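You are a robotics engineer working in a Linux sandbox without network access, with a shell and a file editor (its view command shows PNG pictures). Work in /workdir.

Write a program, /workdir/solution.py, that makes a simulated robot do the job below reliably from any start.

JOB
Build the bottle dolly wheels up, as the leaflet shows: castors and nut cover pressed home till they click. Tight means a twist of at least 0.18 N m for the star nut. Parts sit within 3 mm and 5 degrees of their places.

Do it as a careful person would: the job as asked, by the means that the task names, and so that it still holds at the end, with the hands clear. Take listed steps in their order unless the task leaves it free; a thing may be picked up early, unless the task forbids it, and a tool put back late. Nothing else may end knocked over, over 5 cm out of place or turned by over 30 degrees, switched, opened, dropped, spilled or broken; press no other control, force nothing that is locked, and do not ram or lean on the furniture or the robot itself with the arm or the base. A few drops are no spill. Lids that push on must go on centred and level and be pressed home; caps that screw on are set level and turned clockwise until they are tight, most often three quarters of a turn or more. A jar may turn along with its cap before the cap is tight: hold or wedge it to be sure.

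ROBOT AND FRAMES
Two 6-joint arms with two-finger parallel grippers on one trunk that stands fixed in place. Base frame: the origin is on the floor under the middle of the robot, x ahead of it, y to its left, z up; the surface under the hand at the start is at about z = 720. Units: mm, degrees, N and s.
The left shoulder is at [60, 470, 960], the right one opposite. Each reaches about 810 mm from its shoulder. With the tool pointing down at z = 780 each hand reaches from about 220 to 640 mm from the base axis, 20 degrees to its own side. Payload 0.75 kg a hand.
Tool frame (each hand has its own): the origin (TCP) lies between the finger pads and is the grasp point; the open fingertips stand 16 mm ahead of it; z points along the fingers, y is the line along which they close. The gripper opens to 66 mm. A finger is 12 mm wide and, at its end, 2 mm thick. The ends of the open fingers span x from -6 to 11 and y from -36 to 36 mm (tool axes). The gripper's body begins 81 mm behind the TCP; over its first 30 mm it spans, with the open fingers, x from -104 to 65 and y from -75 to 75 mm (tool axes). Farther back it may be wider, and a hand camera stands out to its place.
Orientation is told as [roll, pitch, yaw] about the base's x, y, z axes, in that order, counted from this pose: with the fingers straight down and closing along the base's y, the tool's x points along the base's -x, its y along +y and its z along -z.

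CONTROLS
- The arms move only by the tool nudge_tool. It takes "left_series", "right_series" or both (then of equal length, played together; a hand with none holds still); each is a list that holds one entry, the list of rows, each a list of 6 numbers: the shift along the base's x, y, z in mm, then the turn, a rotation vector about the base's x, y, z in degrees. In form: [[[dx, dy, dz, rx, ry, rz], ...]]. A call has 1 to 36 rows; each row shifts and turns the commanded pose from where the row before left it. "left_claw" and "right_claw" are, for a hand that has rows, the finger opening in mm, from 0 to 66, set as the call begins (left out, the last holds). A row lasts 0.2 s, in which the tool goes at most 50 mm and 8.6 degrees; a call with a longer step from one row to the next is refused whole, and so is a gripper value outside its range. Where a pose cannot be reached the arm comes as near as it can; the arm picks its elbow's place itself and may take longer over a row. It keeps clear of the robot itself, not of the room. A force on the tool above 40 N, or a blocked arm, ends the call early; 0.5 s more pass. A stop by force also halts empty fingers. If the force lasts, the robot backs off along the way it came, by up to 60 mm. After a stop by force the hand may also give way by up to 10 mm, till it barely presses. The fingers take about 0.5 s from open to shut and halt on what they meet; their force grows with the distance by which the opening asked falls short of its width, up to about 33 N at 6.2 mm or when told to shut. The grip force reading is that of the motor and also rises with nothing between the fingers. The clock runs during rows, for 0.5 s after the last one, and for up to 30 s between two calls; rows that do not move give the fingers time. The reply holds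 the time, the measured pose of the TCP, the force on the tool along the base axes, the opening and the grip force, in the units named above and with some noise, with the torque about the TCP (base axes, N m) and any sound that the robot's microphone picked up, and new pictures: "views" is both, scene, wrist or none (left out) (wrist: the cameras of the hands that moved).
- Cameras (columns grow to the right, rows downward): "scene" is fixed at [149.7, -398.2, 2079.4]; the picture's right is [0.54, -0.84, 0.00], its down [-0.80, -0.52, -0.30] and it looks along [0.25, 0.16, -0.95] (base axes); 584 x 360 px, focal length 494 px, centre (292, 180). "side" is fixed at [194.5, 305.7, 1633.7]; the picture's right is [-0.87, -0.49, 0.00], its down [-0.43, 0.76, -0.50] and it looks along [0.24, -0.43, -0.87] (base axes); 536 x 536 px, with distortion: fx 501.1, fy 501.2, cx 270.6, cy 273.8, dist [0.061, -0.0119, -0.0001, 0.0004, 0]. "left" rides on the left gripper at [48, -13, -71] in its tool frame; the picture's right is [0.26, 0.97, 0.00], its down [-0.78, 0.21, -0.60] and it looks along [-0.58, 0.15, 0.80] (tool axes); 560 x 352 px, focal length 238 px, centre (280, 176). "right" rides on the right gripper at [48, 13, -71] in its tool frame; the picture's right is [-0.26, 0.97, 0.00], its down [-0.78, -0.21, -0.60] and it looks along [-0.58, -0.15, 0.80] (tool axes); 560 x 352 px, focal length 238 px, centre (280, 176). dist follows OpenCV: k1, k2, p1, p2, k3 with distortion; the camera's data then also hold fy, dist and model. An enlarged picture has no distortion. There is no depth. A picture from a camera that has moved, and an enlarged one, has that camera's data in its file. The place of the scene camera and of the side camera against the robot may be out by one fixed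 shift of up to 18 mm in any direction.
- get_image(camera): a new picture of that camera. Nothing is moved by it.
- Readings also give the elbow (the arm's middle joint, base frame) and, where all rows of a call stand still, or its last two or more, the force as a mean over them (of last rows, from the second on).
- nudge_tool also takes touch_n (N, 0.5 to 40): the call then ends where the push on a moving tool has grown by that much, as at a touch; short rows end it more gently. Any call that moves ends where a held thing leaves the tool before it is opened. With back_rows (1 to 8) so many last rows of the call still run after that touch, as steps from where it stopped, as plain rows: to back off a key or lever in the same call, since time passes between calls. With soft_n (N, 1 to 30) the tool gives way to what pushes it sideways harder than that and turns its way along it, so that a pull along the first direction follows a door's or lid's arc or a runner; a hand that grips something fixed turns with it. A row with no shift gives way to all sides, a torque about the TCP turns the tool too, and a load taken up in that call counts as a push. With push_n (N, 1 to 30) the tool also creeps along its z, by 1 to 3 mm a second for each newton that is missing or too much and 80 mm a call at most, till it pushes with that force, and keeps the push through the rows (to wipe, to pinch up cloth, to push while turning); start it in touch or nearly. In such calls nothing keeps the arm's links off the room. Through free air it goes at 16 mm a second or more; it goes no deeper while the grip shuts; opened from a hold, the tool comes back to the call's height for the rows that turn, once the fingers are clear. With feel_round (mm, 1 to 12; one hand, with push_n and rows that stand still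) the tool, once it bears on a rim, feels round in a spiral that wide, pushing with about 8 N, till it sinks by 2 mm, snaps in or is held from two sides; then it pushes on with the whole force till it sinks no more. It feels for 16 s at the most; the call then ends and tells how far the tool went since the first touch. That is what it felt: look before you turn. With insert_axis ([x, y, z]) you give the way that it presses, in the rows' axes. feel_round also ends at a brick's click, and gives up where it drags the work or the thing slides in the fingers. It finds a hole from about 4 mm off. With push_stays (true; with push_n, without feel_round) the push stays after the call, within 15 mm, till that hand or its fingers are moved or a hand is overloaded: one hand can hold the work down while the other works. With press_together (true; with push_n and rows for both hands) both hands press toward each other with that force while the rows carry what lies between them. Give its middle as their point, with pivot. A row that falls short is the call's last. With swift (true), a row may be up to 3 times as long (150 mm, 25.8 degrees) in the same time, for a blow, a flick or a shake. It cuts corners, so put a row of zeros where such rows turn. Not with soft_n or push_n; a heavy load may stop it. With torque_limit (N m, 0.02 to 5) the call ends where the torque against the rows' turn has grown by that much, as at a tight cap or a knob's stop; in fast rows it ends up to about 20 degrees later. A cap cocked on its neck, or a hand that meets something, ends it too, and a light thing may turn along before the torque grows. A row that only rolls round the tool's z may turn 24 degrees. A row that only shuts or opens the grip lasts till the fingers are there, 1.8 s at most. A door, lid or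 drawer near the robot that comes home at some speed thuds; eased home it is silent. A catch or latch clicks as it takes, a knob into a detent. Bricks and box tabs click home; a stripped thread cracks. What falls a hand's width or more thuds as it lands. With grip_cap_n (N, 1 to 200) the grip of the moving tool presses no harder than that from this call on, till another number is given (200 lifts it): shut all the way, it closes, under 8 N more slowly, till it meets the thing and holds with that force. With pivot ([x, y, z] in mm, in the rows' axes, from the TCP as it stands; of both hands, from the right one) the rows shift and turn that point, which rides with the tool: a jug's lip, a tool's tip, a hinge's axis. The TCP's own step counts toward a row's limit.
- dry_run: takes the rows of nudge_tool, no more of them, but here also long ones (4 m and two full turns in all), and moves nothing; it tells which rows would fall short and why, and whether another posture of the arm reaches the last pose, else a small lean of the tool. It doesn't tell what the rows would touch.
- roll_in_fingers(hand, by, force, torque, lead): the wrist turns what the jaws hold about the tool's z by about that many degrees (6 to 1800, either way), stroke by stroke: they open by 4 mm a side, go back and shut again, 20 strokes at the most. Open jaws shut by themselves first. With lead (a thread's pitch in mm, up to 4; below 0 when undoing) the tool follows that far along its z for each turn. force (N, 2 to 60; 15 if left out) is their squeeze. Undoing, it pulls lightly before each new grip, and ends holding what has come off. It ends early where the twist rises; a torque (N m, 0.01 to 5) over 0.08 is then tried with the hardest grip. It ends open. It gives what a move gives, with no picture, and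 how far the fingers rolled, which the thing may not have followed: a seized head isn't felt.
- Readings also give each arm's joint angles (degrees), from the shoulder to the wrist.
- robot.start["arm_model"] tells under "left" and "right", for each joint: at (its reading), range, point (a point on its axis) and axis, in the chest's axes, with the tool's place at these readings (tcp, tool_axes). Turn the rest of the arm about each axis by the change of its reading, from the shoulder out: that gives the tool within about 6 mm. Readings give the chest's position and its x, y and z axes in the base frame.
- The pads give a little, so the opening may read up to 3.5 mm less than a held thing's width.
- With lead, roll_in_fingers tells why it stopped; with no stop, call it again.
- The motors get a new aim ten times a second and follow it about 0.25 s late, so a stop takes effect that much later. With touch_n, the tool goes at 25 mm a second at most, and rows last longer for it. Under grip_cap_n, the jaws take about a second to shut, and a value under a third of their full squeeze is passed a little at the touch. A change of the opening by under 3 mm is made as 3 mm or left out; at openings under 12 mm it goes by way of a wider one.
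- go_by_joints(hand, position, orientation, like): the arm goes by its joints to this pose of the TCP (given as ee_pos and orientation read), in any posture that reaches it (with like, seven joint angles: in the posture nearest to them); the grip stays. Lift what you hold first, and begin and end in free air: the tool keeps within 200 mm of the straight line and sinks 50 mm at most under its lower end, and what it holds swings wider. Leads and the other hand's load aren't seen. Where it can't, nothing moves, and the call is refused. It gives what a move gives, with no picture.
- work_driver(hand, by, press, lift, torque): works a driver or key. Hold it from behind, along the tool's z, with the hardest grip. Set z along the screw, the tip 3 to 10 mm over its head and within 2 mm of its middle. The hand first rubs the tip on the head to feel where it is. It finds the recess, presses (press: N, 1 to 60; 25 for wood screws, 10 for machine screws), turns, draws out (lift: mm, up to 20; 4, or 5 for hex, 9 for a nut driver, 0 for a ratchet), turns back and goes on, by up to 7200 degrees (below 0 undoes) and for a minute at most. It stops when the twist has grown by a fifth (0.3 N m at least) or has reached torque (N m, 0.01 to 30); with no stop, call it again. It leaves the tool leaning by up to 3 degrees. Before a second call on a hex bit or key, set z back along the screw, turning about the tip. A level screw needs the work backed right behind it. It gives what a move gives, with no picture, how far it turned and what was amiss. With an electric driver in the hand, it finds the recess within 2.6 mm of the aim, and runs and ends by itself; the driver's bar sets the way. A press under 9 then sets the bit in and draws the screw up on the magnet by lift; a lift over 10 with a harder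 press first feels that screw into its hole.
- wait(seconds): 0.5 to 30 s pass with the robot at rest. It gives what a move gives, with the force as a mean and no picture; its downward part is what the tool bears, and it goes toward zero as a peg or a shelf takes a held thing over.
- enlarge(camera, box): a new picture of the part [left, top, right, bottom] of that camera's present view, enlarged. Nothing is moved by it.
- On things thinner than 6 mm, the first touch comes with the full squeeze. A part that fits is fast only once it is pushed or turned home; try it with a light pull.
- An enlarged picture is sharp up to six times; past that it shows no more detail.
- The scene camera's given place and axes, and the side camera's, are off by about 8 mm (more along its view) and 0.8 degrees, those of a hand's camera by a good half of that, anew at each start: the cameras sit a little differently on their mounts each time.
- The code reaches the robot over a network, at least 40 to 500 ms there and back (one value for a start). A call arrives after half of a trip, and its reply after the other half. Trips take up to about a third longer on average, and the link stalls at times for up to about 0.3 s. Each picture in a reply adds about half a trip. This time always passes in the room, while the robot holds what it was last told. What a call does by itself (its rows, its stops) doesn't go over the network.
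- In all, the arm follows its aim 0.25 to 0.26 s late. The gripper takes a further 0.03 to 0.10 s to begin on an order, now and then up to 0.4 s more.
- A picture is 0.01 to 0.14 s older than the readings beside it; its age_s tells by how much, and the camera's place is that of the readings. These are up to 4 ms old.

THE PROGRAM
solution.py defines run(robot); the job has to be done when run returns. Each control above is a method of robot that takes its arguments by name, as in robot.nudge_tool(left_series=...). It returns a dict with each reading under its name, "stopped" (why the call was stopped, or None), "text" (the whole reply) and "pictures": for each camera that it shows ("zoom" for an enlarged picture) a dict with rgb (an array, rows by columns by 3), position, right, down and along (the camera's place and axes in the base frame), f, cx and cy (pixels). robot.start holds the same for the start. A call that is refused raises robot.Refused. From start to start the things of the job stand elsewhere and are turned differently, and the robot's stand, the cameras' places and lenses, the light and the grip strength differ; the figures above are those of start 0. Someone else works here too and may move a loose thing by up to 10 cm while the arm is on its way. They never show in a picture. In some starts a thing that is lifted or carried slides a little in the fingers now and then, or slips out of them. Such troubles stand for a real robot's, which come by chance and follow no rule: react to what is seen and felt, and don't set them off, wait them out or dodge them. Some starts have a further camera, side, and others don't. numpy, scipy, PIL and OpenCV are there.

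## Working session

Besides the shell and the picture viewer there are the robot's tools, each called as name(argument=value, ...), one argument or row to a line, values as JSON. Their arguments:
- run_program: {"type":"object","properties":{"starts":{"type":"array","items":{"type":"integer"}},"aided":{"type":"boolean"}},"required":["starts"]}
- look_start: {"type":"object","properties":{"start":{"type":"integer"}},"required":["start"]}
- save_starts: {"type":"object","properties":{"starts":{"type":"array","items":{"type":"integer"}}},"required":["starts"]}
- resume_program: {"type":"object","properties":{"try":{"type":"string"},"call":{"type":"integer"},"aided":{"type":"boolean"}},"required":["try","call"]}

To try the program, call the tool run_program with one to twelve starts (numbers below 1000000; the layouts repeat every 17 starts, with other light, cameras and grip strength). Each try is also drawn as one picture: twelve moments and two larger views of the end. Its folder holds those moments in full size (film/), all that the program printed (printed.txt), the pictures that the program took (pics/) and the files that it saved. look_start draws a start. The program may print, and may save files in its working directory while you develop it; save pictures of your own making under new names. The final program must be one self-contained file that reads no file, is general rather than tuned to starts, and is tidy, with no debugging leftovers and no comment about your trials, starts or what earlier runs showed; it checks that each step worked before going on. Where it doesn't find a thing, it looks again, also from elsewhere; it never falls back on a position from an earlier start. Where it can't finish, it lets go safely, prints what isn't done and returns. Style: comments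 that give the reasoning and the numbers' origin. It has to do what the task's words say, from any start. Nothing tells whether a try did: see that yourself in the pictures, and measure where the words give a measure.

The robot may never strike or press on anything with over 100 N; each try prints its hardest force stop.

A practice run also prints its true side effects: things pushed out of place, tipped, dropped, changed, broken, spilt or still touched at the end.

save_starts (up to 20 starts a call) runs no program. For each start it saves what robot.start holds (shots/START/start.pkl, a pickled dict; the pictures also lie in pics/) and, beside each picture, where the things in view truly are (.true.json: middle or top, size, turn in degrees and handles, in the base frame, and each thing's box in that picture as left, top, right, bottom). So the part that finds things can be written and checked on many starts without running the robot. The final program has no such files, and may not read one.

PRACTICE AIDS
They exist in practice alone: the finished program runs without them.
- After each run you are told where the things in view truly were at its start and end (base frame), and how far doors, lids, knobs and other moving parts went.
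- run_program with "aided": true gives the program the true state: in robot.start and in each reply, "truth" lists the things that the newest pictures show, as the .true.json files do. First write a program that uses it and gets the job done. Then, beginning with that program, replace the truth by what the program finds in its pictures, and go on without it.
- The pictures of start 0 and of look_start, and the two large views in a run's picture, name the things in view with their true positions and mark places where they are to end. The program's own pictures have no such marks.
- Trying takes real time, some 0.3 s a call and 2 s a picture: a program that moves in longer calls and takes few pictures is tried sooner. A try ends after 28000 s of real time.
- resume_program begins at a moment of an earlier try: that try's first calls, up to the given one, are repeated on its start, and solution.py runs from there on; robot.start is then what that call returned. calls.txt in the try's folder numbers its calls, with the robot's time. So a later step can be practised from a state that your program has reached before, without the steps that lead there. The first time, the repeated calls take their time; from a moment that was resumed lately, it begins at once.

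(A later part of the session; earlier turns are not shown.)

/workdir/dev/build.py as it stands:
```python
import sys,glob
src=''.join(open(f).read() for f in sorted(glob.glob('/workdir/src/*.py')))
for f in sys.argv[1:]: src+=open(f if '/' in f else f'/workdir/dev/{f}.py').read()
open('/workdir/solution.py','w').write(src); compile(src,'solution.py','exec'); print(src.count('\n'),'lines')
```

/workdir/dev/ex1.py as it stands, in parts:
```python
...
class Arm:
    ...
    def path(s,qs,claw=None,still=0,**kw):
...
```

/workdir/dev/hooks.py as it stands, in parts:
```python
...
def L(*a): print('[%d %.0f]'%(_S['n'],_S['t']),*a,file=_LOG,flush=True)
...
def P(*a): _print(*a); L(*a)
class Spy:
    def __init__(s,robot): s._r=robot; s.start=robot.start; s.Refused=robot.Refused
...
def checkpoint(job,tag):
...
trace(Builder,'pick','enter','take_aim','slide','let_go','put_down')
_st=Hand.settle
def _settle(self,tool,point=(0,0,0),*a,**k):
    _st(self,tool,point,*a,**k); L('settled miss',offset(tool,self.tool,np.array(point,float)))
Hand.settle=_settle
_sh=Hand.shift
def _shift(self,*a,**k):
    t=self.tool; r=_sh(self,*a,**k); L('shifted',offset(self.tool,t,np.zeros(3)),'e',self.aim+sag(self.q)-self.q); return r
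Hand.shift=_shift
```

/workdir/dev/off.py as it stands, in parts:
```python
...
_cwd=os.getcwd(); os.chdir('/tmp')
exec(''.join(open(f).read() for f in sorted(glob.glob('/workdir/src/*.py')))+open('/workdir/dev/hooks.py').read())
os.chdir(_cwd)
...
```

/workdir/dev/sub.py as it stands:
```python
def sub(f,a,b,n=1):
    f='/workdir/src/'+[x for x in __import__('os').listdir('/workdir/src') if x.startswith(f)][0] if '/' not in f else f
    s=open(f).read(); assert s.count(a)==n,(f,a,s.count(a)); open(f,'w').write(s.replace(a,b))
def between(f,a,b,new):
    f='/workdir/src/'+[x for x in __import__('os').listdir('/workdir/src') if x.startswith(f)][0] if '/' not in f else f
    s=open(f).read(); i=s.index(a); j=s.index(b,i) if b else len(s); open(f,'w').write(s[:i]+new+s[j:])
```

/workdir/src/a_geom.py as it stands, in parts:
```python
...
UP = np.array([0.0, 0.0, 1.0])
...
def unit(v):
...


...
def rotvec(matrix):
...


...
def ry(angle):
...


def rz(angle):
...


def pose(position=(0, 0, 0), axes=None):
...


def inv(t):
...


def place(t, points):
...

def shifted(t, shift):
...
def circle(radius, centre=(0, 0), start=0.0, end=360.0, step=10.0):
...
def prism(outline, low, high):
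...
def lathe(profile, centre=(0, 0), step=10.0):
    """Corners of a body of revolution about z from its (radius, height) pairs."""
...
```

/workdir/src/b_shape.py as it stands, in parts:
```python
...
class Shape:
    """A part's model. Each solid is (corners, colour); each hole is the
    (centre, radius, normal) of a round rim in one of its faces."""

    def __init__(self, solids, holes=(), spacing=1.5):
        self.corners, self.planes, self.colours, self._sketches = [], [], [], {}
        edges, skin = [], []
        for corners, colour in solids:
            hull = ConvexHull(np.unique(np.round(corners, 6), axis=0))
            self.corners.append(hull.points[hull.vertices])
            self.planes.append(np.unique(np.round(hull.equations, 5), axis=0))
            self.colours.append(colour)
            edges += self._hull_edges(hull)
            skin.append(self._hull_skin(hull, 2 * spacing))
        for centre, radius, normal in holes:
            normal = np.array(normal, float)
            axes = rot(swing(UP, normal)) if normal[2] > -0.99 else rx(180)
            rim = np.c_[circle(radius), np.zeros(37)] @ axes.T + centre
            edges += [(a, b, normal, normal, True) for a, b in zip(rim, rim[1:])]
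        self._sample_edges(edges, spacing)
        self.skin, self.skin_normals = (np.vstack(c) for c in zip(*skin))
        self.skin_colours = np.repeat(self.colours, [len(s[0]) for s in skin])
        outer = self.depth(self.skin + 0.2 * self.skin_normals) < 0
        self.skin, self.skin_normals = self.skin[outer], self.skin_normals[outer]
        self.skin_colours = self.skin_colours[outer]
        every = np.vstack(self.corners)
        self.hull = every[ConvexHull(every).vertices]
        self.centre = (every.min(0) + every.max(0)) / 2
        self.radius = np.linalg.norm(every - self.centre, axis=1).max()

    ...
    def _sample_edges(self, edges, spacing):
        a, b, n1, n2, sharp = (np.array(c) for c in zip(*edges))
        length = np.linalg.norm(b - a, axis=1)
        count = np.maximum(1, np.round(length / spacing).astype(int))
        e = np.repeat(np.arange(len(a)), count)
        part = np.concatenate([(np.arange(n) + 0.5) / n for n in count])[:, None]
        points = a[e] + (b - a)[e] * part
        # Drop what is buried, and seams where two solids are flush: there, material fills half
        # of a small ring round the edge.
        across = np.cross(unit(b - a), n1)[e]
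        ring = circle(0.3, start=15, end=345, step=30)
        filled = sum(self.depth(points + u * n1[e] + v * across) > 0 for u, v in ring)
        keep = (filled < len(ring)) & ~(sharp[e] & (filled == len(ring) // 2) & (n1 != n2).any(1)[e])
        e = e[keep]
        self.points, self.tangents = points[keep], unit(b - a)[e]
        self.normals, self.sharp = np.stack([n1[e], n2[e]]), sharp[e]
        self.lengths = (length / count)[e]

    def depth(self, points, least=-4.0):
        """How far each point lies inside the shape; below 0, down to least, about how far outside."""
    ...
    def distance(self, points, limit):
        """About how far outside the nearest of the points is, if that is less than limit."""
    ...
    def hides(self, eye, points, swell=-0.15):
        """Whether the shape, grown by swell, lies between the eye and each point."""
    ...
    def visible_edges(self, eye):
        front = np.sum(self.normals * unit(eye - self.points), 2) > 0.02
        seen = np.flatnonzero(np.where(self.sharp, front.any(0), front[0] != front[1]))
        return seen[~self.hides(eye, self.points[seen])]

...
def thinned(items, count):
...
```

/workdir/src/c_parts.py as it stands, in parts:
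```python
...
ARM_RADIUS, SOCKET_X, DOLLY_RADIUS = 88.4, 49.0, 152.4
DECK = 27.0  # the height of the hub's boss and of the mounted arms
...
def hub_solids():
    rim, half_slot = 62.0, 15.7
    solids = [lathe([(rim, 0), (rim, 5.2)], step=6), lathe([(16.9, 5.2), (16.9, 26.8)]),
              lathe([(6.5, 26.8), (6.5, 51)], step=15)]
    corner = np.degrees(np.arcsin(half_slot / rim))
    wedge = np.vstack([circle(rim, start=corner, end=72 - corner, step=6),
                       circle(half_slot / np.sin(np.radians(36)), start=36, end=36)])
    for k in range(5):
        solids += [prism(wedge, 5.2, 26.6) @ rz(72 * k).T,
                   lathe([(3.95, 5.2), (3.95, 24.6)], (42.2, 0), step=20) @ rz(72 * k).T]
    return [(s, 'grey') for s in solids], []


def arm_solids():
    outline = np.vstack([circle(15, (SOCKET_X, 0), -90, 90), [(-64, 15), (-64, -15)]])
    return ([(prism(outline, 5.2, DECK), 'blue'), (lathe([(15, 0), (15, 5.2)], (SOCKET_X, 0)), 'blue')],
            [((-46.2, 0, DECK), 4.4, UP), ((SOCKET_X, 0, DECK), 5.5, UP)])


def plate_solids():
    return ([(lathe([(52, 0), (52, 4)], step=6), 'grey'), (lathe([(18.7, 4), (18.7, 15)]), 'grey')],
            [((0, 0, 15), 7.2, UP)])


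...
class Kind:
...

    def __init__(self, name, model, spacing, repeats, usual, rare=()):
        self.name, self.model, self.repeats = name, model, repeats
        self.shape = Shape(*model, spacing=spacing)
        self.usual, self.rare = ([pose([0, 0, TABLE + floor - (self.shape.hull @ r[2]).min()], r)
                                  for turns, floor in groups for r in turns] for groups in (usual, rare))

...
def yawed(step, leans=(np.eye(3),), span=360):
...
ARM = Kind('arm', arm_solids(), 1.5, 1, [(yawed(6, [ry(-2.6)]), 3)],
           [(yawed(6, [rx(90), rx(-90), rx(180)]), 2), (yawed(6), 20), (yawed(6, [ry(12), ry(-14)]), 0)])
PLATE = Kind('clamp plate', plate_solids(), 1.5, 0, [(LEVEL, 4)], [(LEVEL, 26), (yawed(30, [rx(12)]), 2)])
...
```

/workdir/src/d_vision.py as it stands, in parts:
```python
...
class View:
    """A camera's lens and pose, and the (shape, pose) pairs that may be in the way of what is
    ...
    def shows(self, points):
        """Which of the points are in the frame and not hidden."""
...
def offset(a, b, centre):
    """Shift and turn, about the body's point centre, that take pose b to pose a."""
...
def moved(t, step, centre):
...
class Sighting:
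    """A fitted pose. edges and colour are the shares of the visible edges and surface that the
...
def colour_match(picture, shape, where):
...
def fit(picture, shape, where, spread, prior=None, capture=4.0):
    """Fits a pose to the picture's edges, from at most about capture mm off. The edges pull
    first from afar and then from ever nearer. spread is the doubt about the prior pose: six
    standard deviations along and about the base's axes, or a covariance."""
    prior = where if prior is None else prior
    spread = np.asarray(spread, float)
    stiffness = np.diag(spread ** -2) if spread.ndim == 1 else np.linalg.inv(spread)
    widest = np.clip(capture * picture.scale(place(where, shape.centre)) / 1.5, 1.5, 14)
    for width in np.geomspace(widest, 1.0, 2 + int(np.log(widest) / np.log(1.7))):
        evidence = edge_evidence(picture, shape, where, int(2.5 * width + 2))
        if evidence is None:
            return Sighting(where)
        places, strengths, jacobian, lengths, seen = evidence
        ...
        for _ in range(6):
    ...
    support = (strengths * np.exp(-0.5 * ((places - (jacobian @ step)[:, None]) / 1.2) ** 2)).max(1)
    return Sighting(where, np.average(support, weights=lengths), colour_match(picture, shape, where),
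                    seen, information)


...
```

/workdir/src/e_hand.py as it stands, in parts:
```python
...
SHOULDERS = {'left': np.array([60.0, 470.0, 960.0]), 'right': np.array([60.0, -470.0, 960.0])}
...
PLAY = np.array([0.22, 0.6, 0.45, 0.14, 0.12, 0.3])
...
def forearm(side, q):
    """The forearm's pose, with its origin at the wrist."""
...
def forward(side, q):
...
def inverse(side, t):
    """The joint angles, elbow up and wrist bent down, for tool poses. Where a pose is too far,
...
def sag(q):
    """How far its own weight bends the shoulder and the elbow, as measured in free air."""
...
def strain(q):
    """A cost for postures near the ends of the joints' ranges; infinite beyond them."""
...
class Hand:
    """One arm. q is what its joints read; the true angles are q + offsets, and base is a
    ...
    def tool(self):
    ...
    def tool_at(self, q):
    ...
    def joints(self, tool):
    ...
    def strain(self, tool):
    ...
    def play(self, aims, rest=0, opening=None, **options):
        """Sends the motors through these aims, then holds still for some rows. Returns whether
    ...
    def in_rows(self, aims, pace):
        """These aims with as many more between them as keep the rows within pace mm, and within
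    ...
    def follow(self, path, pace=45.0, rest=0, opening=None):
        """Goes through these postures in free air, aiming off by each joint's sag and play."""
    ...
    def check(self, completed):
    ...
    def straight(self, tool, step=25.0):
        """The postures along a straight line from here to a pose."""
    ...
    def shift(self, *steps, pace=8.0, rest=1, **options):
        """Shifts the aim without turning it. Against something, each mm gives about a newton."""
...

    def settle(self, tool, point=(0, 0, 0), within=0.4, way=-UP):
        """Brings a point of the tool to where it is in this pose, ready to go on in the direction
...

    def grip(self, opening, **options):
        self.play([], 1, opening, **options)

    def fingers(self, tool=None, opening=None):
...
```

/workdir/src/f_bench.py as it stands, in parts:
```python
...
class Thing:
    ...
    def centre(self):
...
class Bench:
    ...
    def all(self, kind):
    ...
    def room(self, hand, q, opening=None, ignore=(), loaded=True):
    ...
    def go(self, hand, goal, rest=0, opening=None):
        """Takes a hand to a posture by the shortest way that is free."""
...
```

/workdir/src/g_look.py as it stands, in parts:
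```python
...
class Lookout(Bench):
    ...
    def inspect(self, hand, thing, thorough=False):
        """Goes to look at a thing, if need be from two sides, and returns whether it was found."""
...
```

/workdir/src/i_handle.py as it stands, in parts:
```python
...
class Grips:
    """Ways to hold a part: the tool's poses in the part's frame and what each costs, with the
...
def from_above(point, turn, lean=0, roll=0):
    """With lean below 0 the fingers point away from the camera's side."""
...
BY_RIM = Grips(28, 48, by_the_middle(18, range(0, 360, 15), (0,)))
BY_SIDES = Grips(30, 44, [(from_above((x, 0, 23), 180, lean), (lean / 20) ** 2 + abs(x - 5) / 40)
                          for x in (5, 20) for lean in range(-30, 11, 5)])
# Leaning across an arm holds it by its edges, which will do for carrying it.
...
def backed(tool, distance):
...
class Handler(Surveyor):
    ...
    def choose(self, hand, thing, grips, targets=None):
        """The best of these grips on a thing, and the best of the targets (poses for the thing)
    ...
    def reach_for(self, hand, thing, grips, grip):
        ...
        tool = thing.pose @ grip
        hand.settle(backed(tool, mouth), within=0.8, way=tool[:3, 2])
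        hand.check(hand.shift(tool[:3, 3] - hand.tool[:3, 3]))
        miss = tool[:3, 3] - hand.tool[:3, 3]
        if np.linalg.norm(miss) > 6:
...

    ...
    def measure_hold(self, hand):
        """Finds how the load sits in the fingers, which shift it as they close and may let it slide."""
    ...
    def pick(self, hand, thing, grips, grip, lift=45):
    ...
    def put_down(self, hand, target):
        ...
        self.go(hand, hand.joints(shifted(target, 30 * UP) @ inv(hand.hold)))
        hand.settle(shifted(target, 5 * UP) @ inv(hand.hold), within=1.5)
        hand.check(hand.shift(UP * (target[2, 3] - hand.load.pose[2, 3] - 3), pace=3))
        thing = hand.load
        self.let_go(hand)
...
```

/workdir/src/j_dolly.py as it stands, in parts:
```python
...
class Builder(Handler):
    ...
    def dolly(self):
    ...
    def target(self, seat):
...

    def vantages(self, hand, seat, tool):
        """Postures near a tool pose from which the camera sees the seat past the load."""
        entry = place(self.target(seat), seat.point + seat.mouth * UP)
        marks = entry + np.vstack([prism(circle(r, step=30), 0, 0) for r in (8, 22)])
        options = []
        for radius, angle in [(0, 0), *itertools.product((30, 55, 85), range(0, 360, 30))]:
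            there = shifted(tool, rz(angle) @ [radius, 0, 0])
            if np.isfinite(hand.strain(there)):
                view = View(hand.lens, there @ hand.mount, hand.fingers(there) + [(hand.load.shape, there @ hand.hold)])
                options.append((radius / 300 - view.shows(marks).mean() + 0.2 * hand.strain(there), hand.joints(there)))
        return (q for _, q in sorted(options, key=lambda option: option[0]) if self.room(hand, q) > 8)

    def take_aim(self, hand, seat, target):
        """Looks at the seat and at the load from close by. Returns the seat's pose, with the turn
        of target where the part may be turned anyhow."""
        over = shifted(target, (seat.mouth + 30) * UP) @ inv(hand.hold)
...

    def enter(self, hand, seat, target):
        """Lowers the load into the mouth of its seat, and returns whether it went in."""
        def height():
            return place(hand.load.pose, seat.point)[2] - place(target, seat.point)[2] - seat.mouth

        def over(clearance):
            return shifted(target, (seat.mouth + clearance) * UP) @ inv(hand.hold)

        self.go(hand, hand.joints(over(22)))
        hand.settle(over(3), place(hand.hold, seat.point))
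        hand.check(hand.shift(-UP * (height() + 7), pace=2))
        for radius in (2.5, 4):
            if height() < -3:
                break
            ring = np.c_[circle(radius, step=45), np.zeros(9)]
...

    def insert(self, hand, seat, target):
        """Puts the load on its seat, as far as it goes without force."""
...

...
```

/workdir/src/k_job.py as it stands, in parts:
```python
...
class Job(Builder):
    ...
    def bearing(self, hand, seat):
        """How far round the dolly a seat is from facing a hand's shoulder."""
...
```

```bash
cd /workdir; python3 - <<'E'
import sys; sys.path.insert(0,'dev')
from sub import *
# sunken rims
sub('b_shape','''each hole is the
    (centre, radius, normal) of a round rim in one of its faces."""''','''each hole is the (centre, radius, normal)
    of a round rim in one of its faces, or up to 2 mm under it."""''')
sub('b_shape','''        filled = sum(self.depth(points + u * n1[e] + v * across) > 0 for u, v in ring)
        keep = (filled < len(ring)) & ~(sharp[e] & (filled == len(ring) // 2) & (n1 != n2).any(1)[e])
        e = e[keep]
        self.points, self.tangents = points[keep], unit(b - a)[e]
''','''        rim = (n1 == n2).all(1)[e]
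        surface = points + n1[e] * (rim * np.clip(self.depth(points), 0, 2))[:, None]
        filled = sum(self.depth(surface + u * n1[e] + v * across) > 0 for u, v in ring)
        keep = (filled < len(ring)) & ~(sharp[e] & (filled == len(ring) // 2) & ~rim)
        e = e[keep]
        self.points, self.surface, self.tangents = points[keep], surface[keep], unit(b - a)[e]
''')
sub('b_shape',"return seen[~self.hides(eye, self.points[seen])]","return seen[~self.hides(eye, self.surface[seen])]")
sub('b_shape',"def __init__(self, solids, holes=(), spacing=1.5):\n","def __init__(self, solids, holes=(), spacing=1.5, crispness=1.0):\n        self.crispness = crispness  # how much better than most shapes' its edges show\n")
sub('d_vis',"""    return Sighting(where, np.average(support, weights=lengths), colour_match(picture, shape, where),
                    seen, information)""","""    return Sighting(where, np.average(support, weights=lengths) / shape.crispness,
                    colour_match(picture, shape, where), seen, information)""")
sub('c_parts',"def __init__(self, name, model, spacing, repeats, usual, rare=()):","def __init__(self, name, model, spacing, repeats, usual, rare=(), crispness=1.0):")
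sub('c_parts',"Shape(*model, spacing=spacing)","Shape(*model, spacing, crispness)")
sub('c_parts',"(yawed(6, [ry(12), ry(-14)]), 0)])","(yawed(6, [ry(12), ry(-14)]), 0)], 1.15)")
between('c_parts','def arm_solids','def plate_solids','''def arm_solids():
    outline = np.vstack([circle(15.3, (SOCKET_X, 0), -90, 90), [(-64.4, 15.3), (-64.4, -15.3)]])
    return ([(prism(outline, 5.2, DECK), 'blue'), (lathe([(15.3, 0), (15.3, 5.2)], (SOCKET_X, 0)), 'blue')],
            [((-46.2, 0, DECK), 4.5, UP), ((SOCKET_X, 0, DECK - 1.4), 5.6, UP)])


''')
sub('c_parts',"lathe([(6.5, 26.8), (6.5, 51)], step=15)]","lathe([(6.5, 26.8), (6.5, 49.4), (5.6, 51)], step=15)]")
sub('c_parts',"lathe([(3.95, 5.2), (3.95, 24.6)], (42.2, 0), step=20)","lathe([(3.95, 5.2), (3.95, 23.3), (3.3, 24.6)], (42.2, 0), step=20)")

between('e_hand','    def settle(self','    def grip(self','''    def line_up(self, tool, way, distance, point=(0, 0, 0), within=0.5):
        """Gets ready to move a point of the tool into this pose, along way, from a distance.
        Returns the steps that then remain.

        Friction lets a joint stop some mm off, and swallows a small step back whole; but a
        joint follows even tiny steps onward. So the hand stops short in three directions (round
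        the waist, away from the shoulder, round the shoulder) and creeps up by its readings."""
        goal = self.joints(tool)
        outward = unit(forearm(self.side, goal)[:3, 3] - SHOULDERS[self.side])
        if -0.15 < way @ outward < 0:  # rather bend the way a little than make the elbow turn back
            way = unit(way - outward * (way @ outward))
        sideways = unit(np.cross(UP, outward))
        onward = np.array([sideways, outward, np.cross(sideways, outward)])
        onward *= np.where(onward @ way > -0.02, 1, -1)[:, None]
        start = shifted(tool, -way * distance)
        goal = self.joints(shifted(start, -np.dot([3, 2.5, 3], onward)))
        lead = np.sign(self.joints(shifted(self.tool_at(goal), onward.T @ [1, 1, 0.1])) - goal) * PLAY * [1, 1, 1, 0, 1, 0]
        aim = forward(self.side, goal - sag(goal) + lead)
        back = forearm(self.side, goal - 2.6 * lead)[:3, 3] - forearm(self.side, goal)[:3, 3]
        for attempt in range(4):
            far, near, end = inverse(self.side, np.array([shifted(aim, back * k) for k in (1, 0.2, 0)]))
            self.check(self.play([*self.in_rows([far], 25.0), far, near, end], 1))
            skew = offset(start, self.tool, point)[3:]
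            if attempt < 2 and np.linalg.norm(skew) > 0.9:  # turns go in steps of over half a degree
                aim = moved(aim, np.r_[0, 0, 0, skew], point)
                continue
            for creep in range(5):
                ahead = onward @ offset(start, self.tool, point)[:3]
                step = 0.8 * np.maximum(ahead, 0) @ onward
                if ahead[:2].min() < -within * (1 + attempt / 2) and attempt < 3:
                    aim = shifted(aim, 1.5 * np.minimum(ahead, 0) @ onward)
                    break
                if ahead[:2].max() < 2.5 * within and ahead[2] < 3 or creep == 4:
                    step -= way * (way @ step)
                    left = way @ offset(tool, self.tool, point)[:3]
                    return [step + way * min(left, 1), way * max(left - 1, 0)]
                self.check(self.shift(step, pace=4))

''')
sub('i_handle','''        hand.settle(backed(tool, mouth), within=0.8, way=tool[:3, 2])
        hand.check(hand.shift(tool[:3, 3] - hand.tool[:3, 3]))
''','''        hand.check(hand.shift(*hand.line_up(tool, tool[:3, 2], mouth, within=1.0)))
''')
sub('i_handle','''        hand.settle(shifted(target, 5 * UP) @ inv(hand.hold), within=1.5)
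        hand.check(hand.shift(UP * (target[2, 3] - hand.load.pose[2, 3] - 3), pace=3))
''','''        hand.check(hand.shift(*hand.line_up(shifted(target, -3 * UP) @ inv(hand.hold), -UP, 9, within=2.0), pace=3))
''')
sub('i_handle',"BY_SIDES = Grips(30, 44, [(from_above((x, 0, 23), 180, lean), (lean / 20) ** 2 + abs(x - 5) / 40)\n                          for x in (5, 20)","BY_SIDES = Grips(30, 44, [(from_above((x, 0, 23), 180, lean), (lean / 20) ** 2 + (x + 5) / 30)\n                          for x in (-5, 7, 20)")
between('j_dolly','    def vantages(self','    def take_aim(self','''    def vantages(self, hand, seat, tool):
        """Postures near a tool pose from which the camera sees a seat past the load."""
        bearer = self.dolly.pose @ seat.bearer.pose
        marks = place(bearer, thinned(seat.bearer.shape.points, 150))
        weights = 1 / (30 + np.linalg.norm(marks - place(self.target(seat), seat.point), axis=1))
        options = []
        for radius, angle, height in itertools.product((35, 60, 85), range(0, 360, 30), (0, 30)):
            there = shifted(tool, rz(angle) @ [radius, 0, height])
            if np.isfinite(hand.strain(there)):
                view = View(hand.lens, there @ hand.mount, hand.fingers(there) + [(hand.load.shape, there @ hand.hold)])
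                seen = np.average(view.shows(marks), weights=weights)
                options.append(((radius + height) / 400 - seen + 0.2 * hand.strain(there), hand.joints(there)))
        return (q for _, q in sorted(options, key=lambda option: option[0]) if self.room(hand, q) > 8)

''')
between('j_dolly','    def enter(self','    def insert(self','''    def enter(self, hand, seat, target):
        """Lowers the load a little way into its seat, and returns whether it went in. Where it is
        held up it may tip in the fingers, so a look has to tell."""
        mouth = shifted(target, seat.mouth * UP) @ inv(hand.hold)
        self.go(hand, hand.joints(shifted(mouth, 25 * UP)))
        steps = hand.line_up(mouth, -UP, 3, place(hand.hold, seat.point), 0.4)
        hand.check(hand.shift(*steps, -7.5 * UP, pace=2.5))
        self.measure_hold(hand)
        if (place(hand.load.pose, seat.point) - place(target, seat.point))[2] < seat.mouth - 4.2:
            return True
        hand.follow(hand.straight(shifted(hand.tool, 20 * UP), 8), pace=10)
        return False

''')
sub('/workdir/dev/hooks.py','''_st=Hand.settle
def _settle(self,tool,point=(0,0,0),*a,**k):
    _st(self,tool,point,*a,**k); L('settled miss',offset(tool,self.tool,np.array(point,float)))
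Hand.settle=_settle
''','''_st=Hand.line_up
def _settle(self,tool,way,d,point=(0,0,0),*a,**k):
    r=_st(self,tool,way,d,point,*a,**k); L('lined up',offset(tool,self.tool,np.array(point,float)),'steps',*r); return r
Hand.line_up=_settle
''')
sub('/workdir/dev/hooks.py',"L('shifted',offset(self.tool,t,np.zeros(3)),'e',self.aim+sag(self.q)-self.q); return r","L('shifted',offset(self.tool,t,np.zeros(3))); return r")
E
cat > dev/m5.py <<'E'

def tr(b,f,*a):
    t0=time.time()
    for _ in range(2):
        try: f(*a); break
        except Setback as e: P('setback',e)
    L(f.__name__,_S['n'],_S['t'],'%.0fs'%(time.time()-t0)); checkpoint(b,f.__name__)
def run(robot):
    robot=Spy(robot); b=Job(robot)
    tr(b,b.calibrate,b.right); tr(b,b.take_stock); tr(b,b.site_hub); tr(b,b.calibrate,b.left)
    h=b.left; seat=min(b.slots,key=lambda s:abs(b.bearing(h,s)))
    arm=min(b.all(ARM),key=lambda a:abs(a.centre[0]-400)); b.inspect(h,arm)
    b.pick(h,arm,BY_SIDES,b.choose(h,arm,BY_SIDES,[b.target(seat)])[1]); checkpoint(b,'picked')
    for dx,dy in[(0,0),(0,0),(1,0),(-1,0),(0,.8),(0,-.8),(2,0),(-2,0),(0,1.6),(0,-1.6),(0,0),(3,0),(-3,0),(0,0)]:
        try:
            T=b.take_aim(h,seat,b.target(seat))
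            fol=h.follow; got=[]
            mh=b.measure_hold
            def m(hh):
                pre=place(inv(T)@h.load.pose,seat.point)-seat.point; r=mh(hh); got.append((pre,place(inv(T)@h.load.pose,seat.point)-seat.point,rotvec((inv(T)@h.load.pose)[:3,:3]),h.force[2])); return r
            b.measure_hold=m
            ok=b.enter(h,seat,T@pose([dx,dy,0])); del b.measure_hold
            L('TRIAL',dx,dy,ok,*got[0])
            if ok: h.follow(h.straight(shifted(h.tool,22*UP),6),pace=6)
        except Setback as e: P('setback',e)
E
python3 dev/build.py hooks m5
```

```text
1761 lines
```

run_program(
  starts=[1,2,5,6],
  aided=true,
)

```text
start 1: the program ran to its end; ended at 379 s after 279 calls; force stops 0; side effects: wd arm3 is still touched; picture: runs/019_start1/film.png
truly, at the start (base frame, mm): dolly hub middle [400.0, -39.0, 745.0], turned 170.0 degrees; dolly arm middle [264.0, 284.0, 736.0], turned -105.0 degrees; dolly arm middle [318.0, 270.0, 736.0], turned -105.0 degrees; dolly arm middle [372.0, 255.0, 736.0], turned -105.0 degrees; dolly arm middle [426.0, 240.0, 736.0], turned -105.0 degrees; dolly arm middle [480.0, 226.0, 736.0], turned -105.0 degrees; clamp plate middle [254.0, -341.0, 731.0], turned -93.0 degrees; star nut middle [248.0, -438.0, 734.0], turned -86.0 degrees; nut cover middle [318.0, -434.0, 729.0], turned -86.0 degrees; castor middle [524.0, -253.0, 736.0], turned 48.0 degrees; castor middle [392.0, -369.0, 755.0], turned 4.0 degrees; castor middle [396.0, -431.0, 755.0], turned 4.0 degrees; castor middle [343.0, -324.0, 738.0], turned -170.0 degrees; castor middle [464.0, -395.0, 755.0], turned 4.0 degrees; fifth castor wheel middle [471.0, -395.0, 778.0], turned to -0.0 degrees (shut 0.0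, open 360.0); second castor wheel middle [399.0, -368.0, 778.0], turned to -0.0 degrees (shut 0.0, open 360.0)
truly, at the end (base frame, mm): dolly hub middle [377.0, -25.0, 745.0], turned 166.0 degrees; dolly arm middle [264.0, 284.0, 736.0], turned -105.0 degrees; dolly arm middle [318.0, 269.0, 736.0], turned -105.0 degrees; dolly arm middle [372.0, 255.0, 736.0], turned -105.0 degrees; dolly arm middle [348.0, 55.0, 771.0], turned 113.0 degrees; dolly arm middle [480.0, 226.0, 736.0], turned -105.0 degrees; clamp plate middle [254.0, -341.0, 731.0], turned -93.0 degrees; star nut middle [248.0, -438.0, 734.0], turned -86.0 degrees; nut cover middle [318.0, -434.0, 729.0], turned -86.0 degrees; castor middle [524.0, -253.0, 736.0], turned 48.0 degrees; castor middle [392.0, -369.0, 755.0], turned 4.0 degrees; castor middle [396.0, -431.0, 755.0], turned 4.0 degrees; castor middle [343.0, -324.0, 738.0], turned -170.0 degrees; castor middle [464.0, -395.0, 755.0], turned 4.0 degrees; dolly arm tray middle [373.0, 256.0, 726.0], turned -105.0 degrees; first castor wheel middle [546.0, -243.0, 739.0], turned to 2.8 degrees (shut 0.0, open 360.0)
truly, parts that move: fifth castor wheel turns from 0 (shut) to 360 (open) degrees: -0 at the start, -0 to -0 on the way, -0 at the end; second castor wheel turns from 0 (shut) to 360 (open) degrees: -0 at the start, -0 to -0 on the way, -0 at the end; third castor wheel turns from 0 (shut) to 360 (open) degrees: -0 at the start, -0 to -0 on the way, -0 at the end; first castor wheel turns from 0 (shut) to 360 (open) degrees: 2.8 at the start, 2.8 to 2.8 on the way, 2.8 at the end; fourth castor wheel turns from 0 (shut) to 360 (open) degrees: 0 at the start, 0 to 0 on the way, 0 at the end

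start 2: the program ran to its end; ended at 331 s after 271 calls; force stops 0; side effects: wd arm2 is still touched; picture: runs/019_start2/film.png
truly, at the start (base frame, mm): dolly hub middle [412.0, -33.0, 745.0], turned 179.0 degrees; dolly arm middle [266.0, 270.0, 736.0], turned -89.0 degrees; dolly arm middle [322.0, 271.0, 736.0], turned -89.0 degrees; dolly arm middle [378.0, 272.0, 736.0], turned -89.0 degrees; dolly arm middle [434.0, 273.0, 736.0], turned -89.0 degrees; dolly arm middle [490.0, 275.0, 736.0], turned -89.0 degrees; clamp plate middle [280.0, -305.0, 731.0], turned -90.0 degrees; star nut middle [227.0, -404.0, 734.0], turned 84.0 degrees; nut cover middle [315.0, -405.0, 729.0], turned -90.0 degrees; castor middle [388.0, -214.0, 734.0], turned -117.0 degrees; castor middle [393.0, -345.0, 755.0], turned 0.0 degrees; castor middle [495.0, -225.0, 737.0], turned -102.0 degrees; castor middle [463.0, -314.0, 755.0], turned 0.0 degrees; castor middle [463.0, -376.0, 755.0], turned 0.0 degrees; fourth castor wheel middle [470.0, -314.0, 778.0], turned to -0.0 degrees (shut 0.0, open 360.0); second castor wheel middle [400.0, -345.0, 778.0], turned to -0.0 degrees (shut 0.0, open 360.0)
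truly, at the end (base frame, mm): dolly hub middle [363.0, -2.0, 745.0], turned 180.0 degrees; dolly arm middle [266.0, 270.0, 736.0], turned -89.0 degrees; dolly arm middle [322.0, 271.0, 736.0], turned -89.0 degrees; dolly arm middle [313.0, 67.0, 769.0], turned 126.0 degrees; dolly arm middle [434.0, 273.0, 736.0], turned -89.0 degrees; dolly arm middle [490.0, 275.0, 736.0], turned -89.0 degrees; clamp plate middle [280.0, -305.0, 731.0], turned -90.0 degrees; star nut middle [227.0, -404.0, 734.0], turned 84.0 degrees; nut cover middle [315.0, -405.0, 729.0], turned -90.0 degrees; castor middle [388.0, -214.0, 734.0], turned -117.0 degrees; castor middle [393.0, -345.0, 755.0], turned 0.0 degrees; castor middle [495.0, -225.0, 737.0], turned -102.0 degrees; castor middle [463.0, -314.0, 755.0], turned 0.0 degrees; castor middle [463.0, -376.0, 755.0], turned 0.0 degrees; dolly arm tray middle [378.0, 273.0, 726.0], turned -89.0 degrees; first castor wheel middle [364.0, -210.0, 734.0], turned to 0.0 degrees (shut 0.0, open 360.0)
truly, parts that move: fourth castor wheel turns from 0 (shut) to 360 (open) degrees: -0 at the start, -0 to -0 on the way, -0 at the end; second castor wheel turns from 0 (shut) to 360 (open) degrees: -0 at the start, -0 to -0 on the way, -0 at the end; third castor wheel turns from 0 (shut) to 360 (open) degrees: -2.9 at the start, -2.9 to -2.9 on the way, -2.9 at the end; first castor wheel turns from 0 (shut) to 360 (open) degrees: 0 at the start, 0 to 0 on the way, 0 at the end

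start 5: the program ran to its end; ended at 466 s after 277 calls; force stops 0; side effects: wd arm1 is still touched; picture: runs/019_start5/film.png
truly, at the start (base frame, mm): dolly hub middle [462.0, -37.0, 745.0], turned 20.0 degrees; dolly arm middle [341.0, 169.0, 736.0], turned -73.0 degrees; dolly arm middle [394.0, 185.0, 736.0], turned -73.0 degrees; dolly arm middle [448.0, 201.0, 736.0], turned -73.0 degrees; dolly arm middle [502.0, 217.0, 736.0], turned -73.0 degrees; dolly arm middle [555.0, 233.0, 736.0], turned -73.0 degrees; clamp plate middle [324.0, -252.0, 731.0], turned -98.0 degrees; star nut middle [258.0, -338.0, 734.0], turned 78.0 degrees; nut cover middle [345.0, -356.0, 729.0], turned -98.0 degrees; castor middle [439.0, -246.0, 755.0], turned -8.0 degrees; castor middle [584.0, -280.0, 734.0], turned -85.0 degrees; castor middle [421.0, -369.0, 755.0], turned -8.0 degrees; castor middle [504.0, -286.0, 755.0], turned -8.0 degrees; castor middle [523.0, -351.0, 755.0], turned 144.0 degrees; first castor wheel middle [446.0, -247.0, 778.0], turned to -0.0 degrees (shut 0.0, open 360.0); third castor wheel middle [428.0, -370.0, 778.0], turned to 0.0 degrees (shut 0.0, open 360.0)
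truly, at the end (base frame, mm): dolly hub middle [440.0, -46.0, 745.0], turned 32.0 degrees; dolly arm middle [341.0, 169.0, 736.0], turned -73.0 degrees; dolly arm middle [395.0, 28.0, 769.0], turned 123.0 degrees; dolly arm middle [448.0, 201.0, 736.0], turned -73.0 degrees; dolly arm middle [502.0, 217.0, 736.0], turned -73.0 degrees; dolly arm middle [556.0, 233.0, 736.0], turned -73.0 degrees; clamp plate middle [324.0, -252.0, 731.0], turned -98.0 degrees; star nut middle [258.0, -338.0, 734.0], turned 78.0 degrees; nut cover middle [345.0, -356.0, 729.0], turned -98.0 degrees; castor middle [439.0, -246.0, 755.0], turned -8.0 degrees; castor middle [584.0, -280.0, 734.0], turned -85.0 degrees; castor middle [421.0, -369.0, 755.0], turned -8.0 degrees; castor middle [504.0, -286.0, 755.0], turned -8.0 degrees; castor middle [523.0, -351.0, 755.0], turned 144.0 degrees; dolly arm tray middle [448.0, 203.0, 726.0], turned -73.0 degrees; first castor wheel middle [446.0, -247.0, 778.0], turned to -0.0 degrees (shut 0.0, open 360.0)
truly, parts that move: first castor wheel turns from 0 (shut) to 360 (open) degrees: -0 at the start, -0 to -0 on the way, -0 at the end; third castor wheel turns from 0 (shut) to 360 (open) degrees: 0 at the start, 0 to 0 on the way, 0 at the end; fourth castor wheel turns from 0 (shut) to 360 (open) degrees: 0 at the start, 0 to 0 on the way, 0 at the end

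start 6: the program ran to its end; ended at 398 s after 304 calls; force stops 0; side effects: wd arm3 is still touched; picture: runs/019_start6/film.png
truly, at the start (base frame, mm): dolly hub middle [393.0, -65.0, 745.0], turned 80.0 degrees; dolly arm middle [250.0, 179.0, 736.0], turned -76.0 degrees; dolly arm middle [304.0, 193.0, 736.0], turned -76.0 degrees; dolly arm middle [359.0, 207.0, 736.0], turned -76.0 degrees; dolly arm middle [413.0, 220.0, 736.0], turned -76.0 degrees; dolly arm middle [467.0, 234.0, 736.0], turned -76.0 degrees; clamp plate middle [277.0, -301.0, 731.0], turned -48.0 degrees; star nut middle [238.0, -412.0, 734.0], turned -90.0 degrees; nut cover middle [308.0, -412.0, 729.0], turned -90.0 degrees; castor middle [385.0, -290.0, 755.0], turned 0.0 degrees; castor middle [385.0, -352.0, 755.0], turned 0.0 degrees; castor middle [519.0, -270.0, 741.0], turned 50.0 degrees; castor middle [521.0, -376.0, 738.0], turned -36.0 degrees; castor middle [455.0, -383.0, 755.0], turned 0.0 degrees; second castor wheel middle [393.0, -352.0, 778.0], turned to -0.0 degrees (shut 0.0, open 360.0); first castor wheel middle [393.0, -290.0, 778.0], turned to 0.0 degrees (shut 0.0, open 360.0)
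truly, at the end (base frame, mm): dolly hub middle [390.0, -59.0, 745.0], turned 82.0 degrees; dolly arm middle [250.0, 179.0, 736.0], turned -76.0 degrees; dolly arm middle [304.0, 193.0, 736.0], turned -76.0 degrees; dolly arm middle [359.0, 207.0, 736.0], turned -76.0 degrees; dolly arm middle [381.0, 25.0, 772.0], turned 99.0 degrees; dolly arm middle [467.0, 234.0, 736.0], turned -76.0 degrees; clamp plate middle [277.0, -301.0, 731.0], turned -48.0 degrees; star nut middle [238.0, -412.0, 734.0], turned -90.0 degrees; nut cover middle [308.0, -412.0, 729.0], turned -90.0 degrees; castor middle [385.0, -290.0, 755.0], turned 0.0 degrees; castor middle [385.0, -352.0, 755.0], turned 0.0 degrees; castor middle [519.0, -270.0, 741.0], turned 50.0 degrees; castor middle [521.0, -376.0, 738.0], turned -36.0 degrees; castor middle [455.0, -383.0, 755.0], turned 0.0 degrees; dolly arm tray middle [358.0, 208.0, 726.0], turned -76.0 degrees; first castor wheel middle [393.0, -290.0, 778.0], turned to 0.0 degrees (shut 0.0, open 360.0)
truly, parts that move: second castor wheel turns from 0 (shut) to 360 (open) degrees: -0 at the start, -0 to -0 on the way, -0 at the end; first castor wheel turns from 0 (shut) to 360 (open) degrees: 0 at the start, 0 to 0 on the way, 0 at the end; third castor wheel turns from 0 (shut) to 360 (open) degrees: -18.3 at the start, -18.3 to -18.3 on the way, -18.3 at the end
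```

```bash
cd /workdir; for s in 1 2 5 6; do echo == $s; grep -h "TRIAL\|CHECK" runs/019_start$s/dev.log | tr -s ' ' | sed 's/\[ /[/g'; done
```

```text
== 1
[25 58] CHECKPOINT calibrate 25
[58 58] CHECKPOINT take_stock 58
[77 112] CHECKPOINT site_hub 77
[101 163] CHECKPOINT calibrate 101
[114 182] CHECKPOINT picked 114
[124 196] TRIAL 0 0 True [-0.56 -0.31 13.8 ] [-0.85 -0.53 11.3 ] [-0.7 0.35 -0.45] 1.0
[135 209] TRIAL 0 0 True [-0.49 -0.13 14.77] [-0.99 -0.41 15.01] [-0.53 0.14 -0.18] 2.7
[152 230] TRIAL 1 0 True [-0.27 -0.31 15.33] [-0.69 -0.65 15.5 ] [-1.24 0.49 -0.15] 1.4
[167 249] TRIAL -1 0 False [-4.8 -0.33 19.81] [-5.13 -0.44 20.18] [-0.56 0.9 -0.11] 5.5
[177 259] TRIAL 0 0.8 True [-0.04 0.52 14.36] [-0.53 0.21 14.38] [-0.31 -0.12 -0.31] 1.8
[188 272] TRIAL 0 -0.8 True [-0.8 -0.93 16.04] [-1.07 -1.44 16.21] [-1.28 0.14 -0.05] 1.9
[200 287] TRIAL 2 0 False [-0.04 -0.31 17.66] [-0.05 -0.54 17.8 ] [-0.99 0.49 -0.09] 1.0
[210 298] TRIAL -2 0 False [-5.26 -0.69 22.08] [-5.64 -1.68 22.01] [-2.16 1.2 0.29] 8.8
[221 310] TRIAL 0 1.6 True [0.02 1.29 15.78] [-0.21 1.11 15.96] [-0.39 0.17 0.06] 1.2
[232 323] TRIAL 0 -1.6 False [-3.99 -1.9 22.34] [-4.2 -2.52 22.41] [-2.26 1.26 -0.03] 7.7
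[241 333] TRIAL 0 0 True [-1.07 -0.11 15.6 ] [-1.07 -0.75 15.62] [-1.2 0.53 -0.24] 2.1
[252 346] TRIAL 3 0 True [2.14 -0.01 15.13] [2.15 -0.19 14.93] [-0.62 0.33 -0.05] 0.8
[268 366] TRIAL -3 0 False [-5.93 -0.36 20.15] [-6.01 -0.61 20.45] [-0.3 0.85 -0.06] 6.7
[279 379] TRIAL 0 0 False [-3.26 -1.29 21.85] [-3.47 -1.88 21.91] [-0.72 0.77 0.28] 8.4
== 2
[26 53] CHECKPOINT calibrate 26
[53 53] CHECKPOINT take_stock 53
[72 94] CHECKPOINT site_hub 72
[98 148] CHECKPOINT calibrate 98
[109 161] CHECKPOINT picked 109
[122 178] TRIAL 0 0 False [-2.97 0.23 20. ] [-3.31 0.07 20.37] [0.19 0.82 0.16] 7.0
[133 189] TRIAL 0 0 False [-4.18 0.05 20.04] [-4.33 -0.13 20.45] [-0.2 0.83 0.02] 7.1
[143 198] TRIAL 1 0 True [0.82 -0.13 13.17] [0.36 -0.25 13.44] [-0.13 -0.05 -0.4 ] 2.0
[158 215] TRIAL -1 0 False [-4.37 -0.46 19.92] [-4.54 -0.6 20.13] [-0.02 0.59 -0.04] 6.3
[169 226] TRIAL 0 0.8 False [-3.59 0.15 19.75] [-3.93 0.23 20.55] [0.13 0.66 0.09] 6.6
[179 236] TRIAL 0 -0.8 False [-2.99 -0.05 19.85] [-3.04 -0.01 20.18] [0.02 0.59 0.13] 5.9
[191 249] TRIAL 2 0 True [2.18 0.03 13.98] [1.86 -0.17 14.28] [-0.55 0.11 0.1 ] 1.0
[202 261] TRIAL -2 0 False [-6.01 0.08 19.64] [-6.36 -0.21 20.15] [-0.27 0.66 -0.23] 6.8
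[214 273] TRIAL 0 1.6 False [-3.95 0.44 19.63] [-4.2 0.46 20.41] [0.75 0.72 0. ] 7.3
[225 284] TRIAL 0 -1.6 False [-2.15 -1.32 19.69] [-2.57 -1.11 20.33] [0.89 0.27 0.02] 6.1
[235 293] TRIAL 0 0 True [-1.12 -0.56 13.89] [-1.45 -0.75 14.21] [-0.34 0.23 0.22] 0.8
[249 308] TRIAL 3 0 True [2.26 0.03 14.43] [1.67 -0.54 14.66] [-0.51 -0.03 -0.06] 1.5
[260 320] TRIAL -3 0 False [-6.23 0.02 19.58] [-6.51 -0.06 19.72] [-0.22 0.71 -0.09] 7.3
[271 331] TRIAL 0 0 False [-2.56 -0.17 19.76] [-3.03 -0.31 20.26] [0.14 0.56 0.09] 5.8
== 5
[25 61] CHECKPOINT calibrate 25
[53 61] CHECKPOINT take_stock 53
[72 129] CHECKPOINT site_hub 72
[96 186] CHECKPOINT calibrate 96
[107 206] CHECKPOINT picked 107
[116 222] TRIAL 0 0 True [-1.83 -0.25 16.03] [-1.77 -0.64 16.17] [-0.76 0.02 0.11] 1.9
[128 241] TRIAL 0 0 False [-3.51 -0.73 18.78] [-3.66 -1.37 18.95] [-1.55 1. -0.13] 0.2
[146 268] TRIAL 1 0 True [-0.03 0.24 13.29] [0.03 -0.42 13.27] [-1.53 0.17 -0.16] 1.7
[157 286] TRIAL -1 0 False [-3.99 -0.69 19.88] [-4.15 -1.49 19.88] [-1.16 0.78 0.33] 5.6
[170 305] TRIAL 0 0.8 False [-2.49 0.42 17.63] [-2.7 -0.3 17.46] [-0.95 0.38 0.12] 1.4
[180 319] TRIAL 0 -0.8 False [-3.14 -1.18 19.7 ] [-3.11 -1.9 19.68] [-1.72 0.4 0.27] 3.9
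[193 338] TRIAL 2 0 True [-0.58 -0.38 15.95] [-0.47 -1.04 16.2 ] [-1.37 0.64 -0.05] 2.4
[204 356] TRIAL -2 0 False [-4.4 -0.41 19.53] [-4.46 -1.3 19.69] [-1.89 0.5 0.2 ] 5.0
[213 368] TRIAL 0 1.6 True [-1.64 1.31 15.71] [-1.7 0.48 15.68] [-0.98 0.4 0.09] 1.0
[227 391] TRIAL 0 -1.6 False [-1.97 -1.93 19.84] [-2.23 -2.74 19.95] [-1.36 0.7 0.37] 3.3
[247 422] TRIAL 0 0 False [-3.03 -0.7 19.77] [-3.32 -1.45 19.99] [-1.71 0.95 0.45] 4.4
[257 437] TRIAL 3 0 False [0.46 -0.05 17.54] [0.78 -0.56 17.63] [-0.61 0.21 0. ] 3.3
[267 451] TRIAL -3 0 False [-5.56 -0.58 19.65] [-5.66 -1.04 19.86] [-0.8 0.7 0.06] 3.1
[277 466] TRIAL 0 0 False [-3.41 -0.38 19.69] [-3.66 -1.5 19.95] [-1.76 0.71 0.29] 5.5
== 6
[26 55] CHECKPOINT calibrate 26
[56 55] CHECKPOINT take_stock 56
[56 55] CHECKPOINT site_hub 56
[79 120] CHECKPOINT calibrate 79
[90 136] CHECKPOINT picked 90
[107 161] TRIAL 0 0 False [-2.68 -0.19 18.71] [-2.72 -0.61 19.13] [-1.07 1.09 0. ] 5.0
[123 180] TRIAL 0 0 False [-3.98 -1.38 21.09] [-4.08 -2.07 20.95] [-1.65 1.05 -0.1 ] 4.7
[133 190] TRIAL 1 0 True [0.09 -1.03 15.59] [0.43 -0.78 15.45] [0.53 0.51 0.02] 1.4
[153 216] TRIAL -1 0 False [-4.09 -0.29 19.25] [-3.7 -0.66 19.06] [-1. 1.11 0.07] 6.0
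[167 231] TRIAL 0 0.8 True [-0.86 0.07 14.06] [-0.42 -0.05 13.83] [-0.22 0.62 0.01] 1.3
[185 255] TRIAL 0 -0.8 False [-3.69 -2.69 21.19] [-3.6 -3.11 20.68] [-1.04 1.08 -0.14] 5.4
[202 274] TRIAL 2 0 False [-1.05 -1.89 21.07] [-0.83 -1.95 20.95] [-0.98 1.18 0.01] 7.5
[219 295] TRIAL -2 0 False [-4.08 -1.22 19.08] [-4.07 -1.25 19.37] [-0.96 1. 0.19] 4.0
[234 313] TRIAL 0 1.6 True [-0.4 0.36 15.94] [-0.17 0.44 15.75] [0.14 0.29 0.08] 1.2
[245 327] TRIAL 0 -1.6 False [-2.86 -3.15 20.83] [-2.82 -3.04 21.14] [-0.52 1.1 0.13] 5.2
[255 337] TRIAL 0 0 True [-0.75 -0.25 15.67] [-0.64 0.12 16. ] [1.15 0.33 0.09] 0.8
[272 359] TRIAL 3 0 False [-0.43 -2.23 21.35] [-0.37 -2.2 21.64] [-0.31 1.37 0.18] 8.5
[288 379] TRIAL -3 0 False [-6.03 -2.73 21.63] [-5.95 -2.52 21.45] [-1.22 1.6 0.37] 6.4
[304 398] TRIAL 0 0 False [-3.62 -1.23 21.32] [-3.46 -1.19 21.29] [-0.3 1.07 -0.34] 6.7
```

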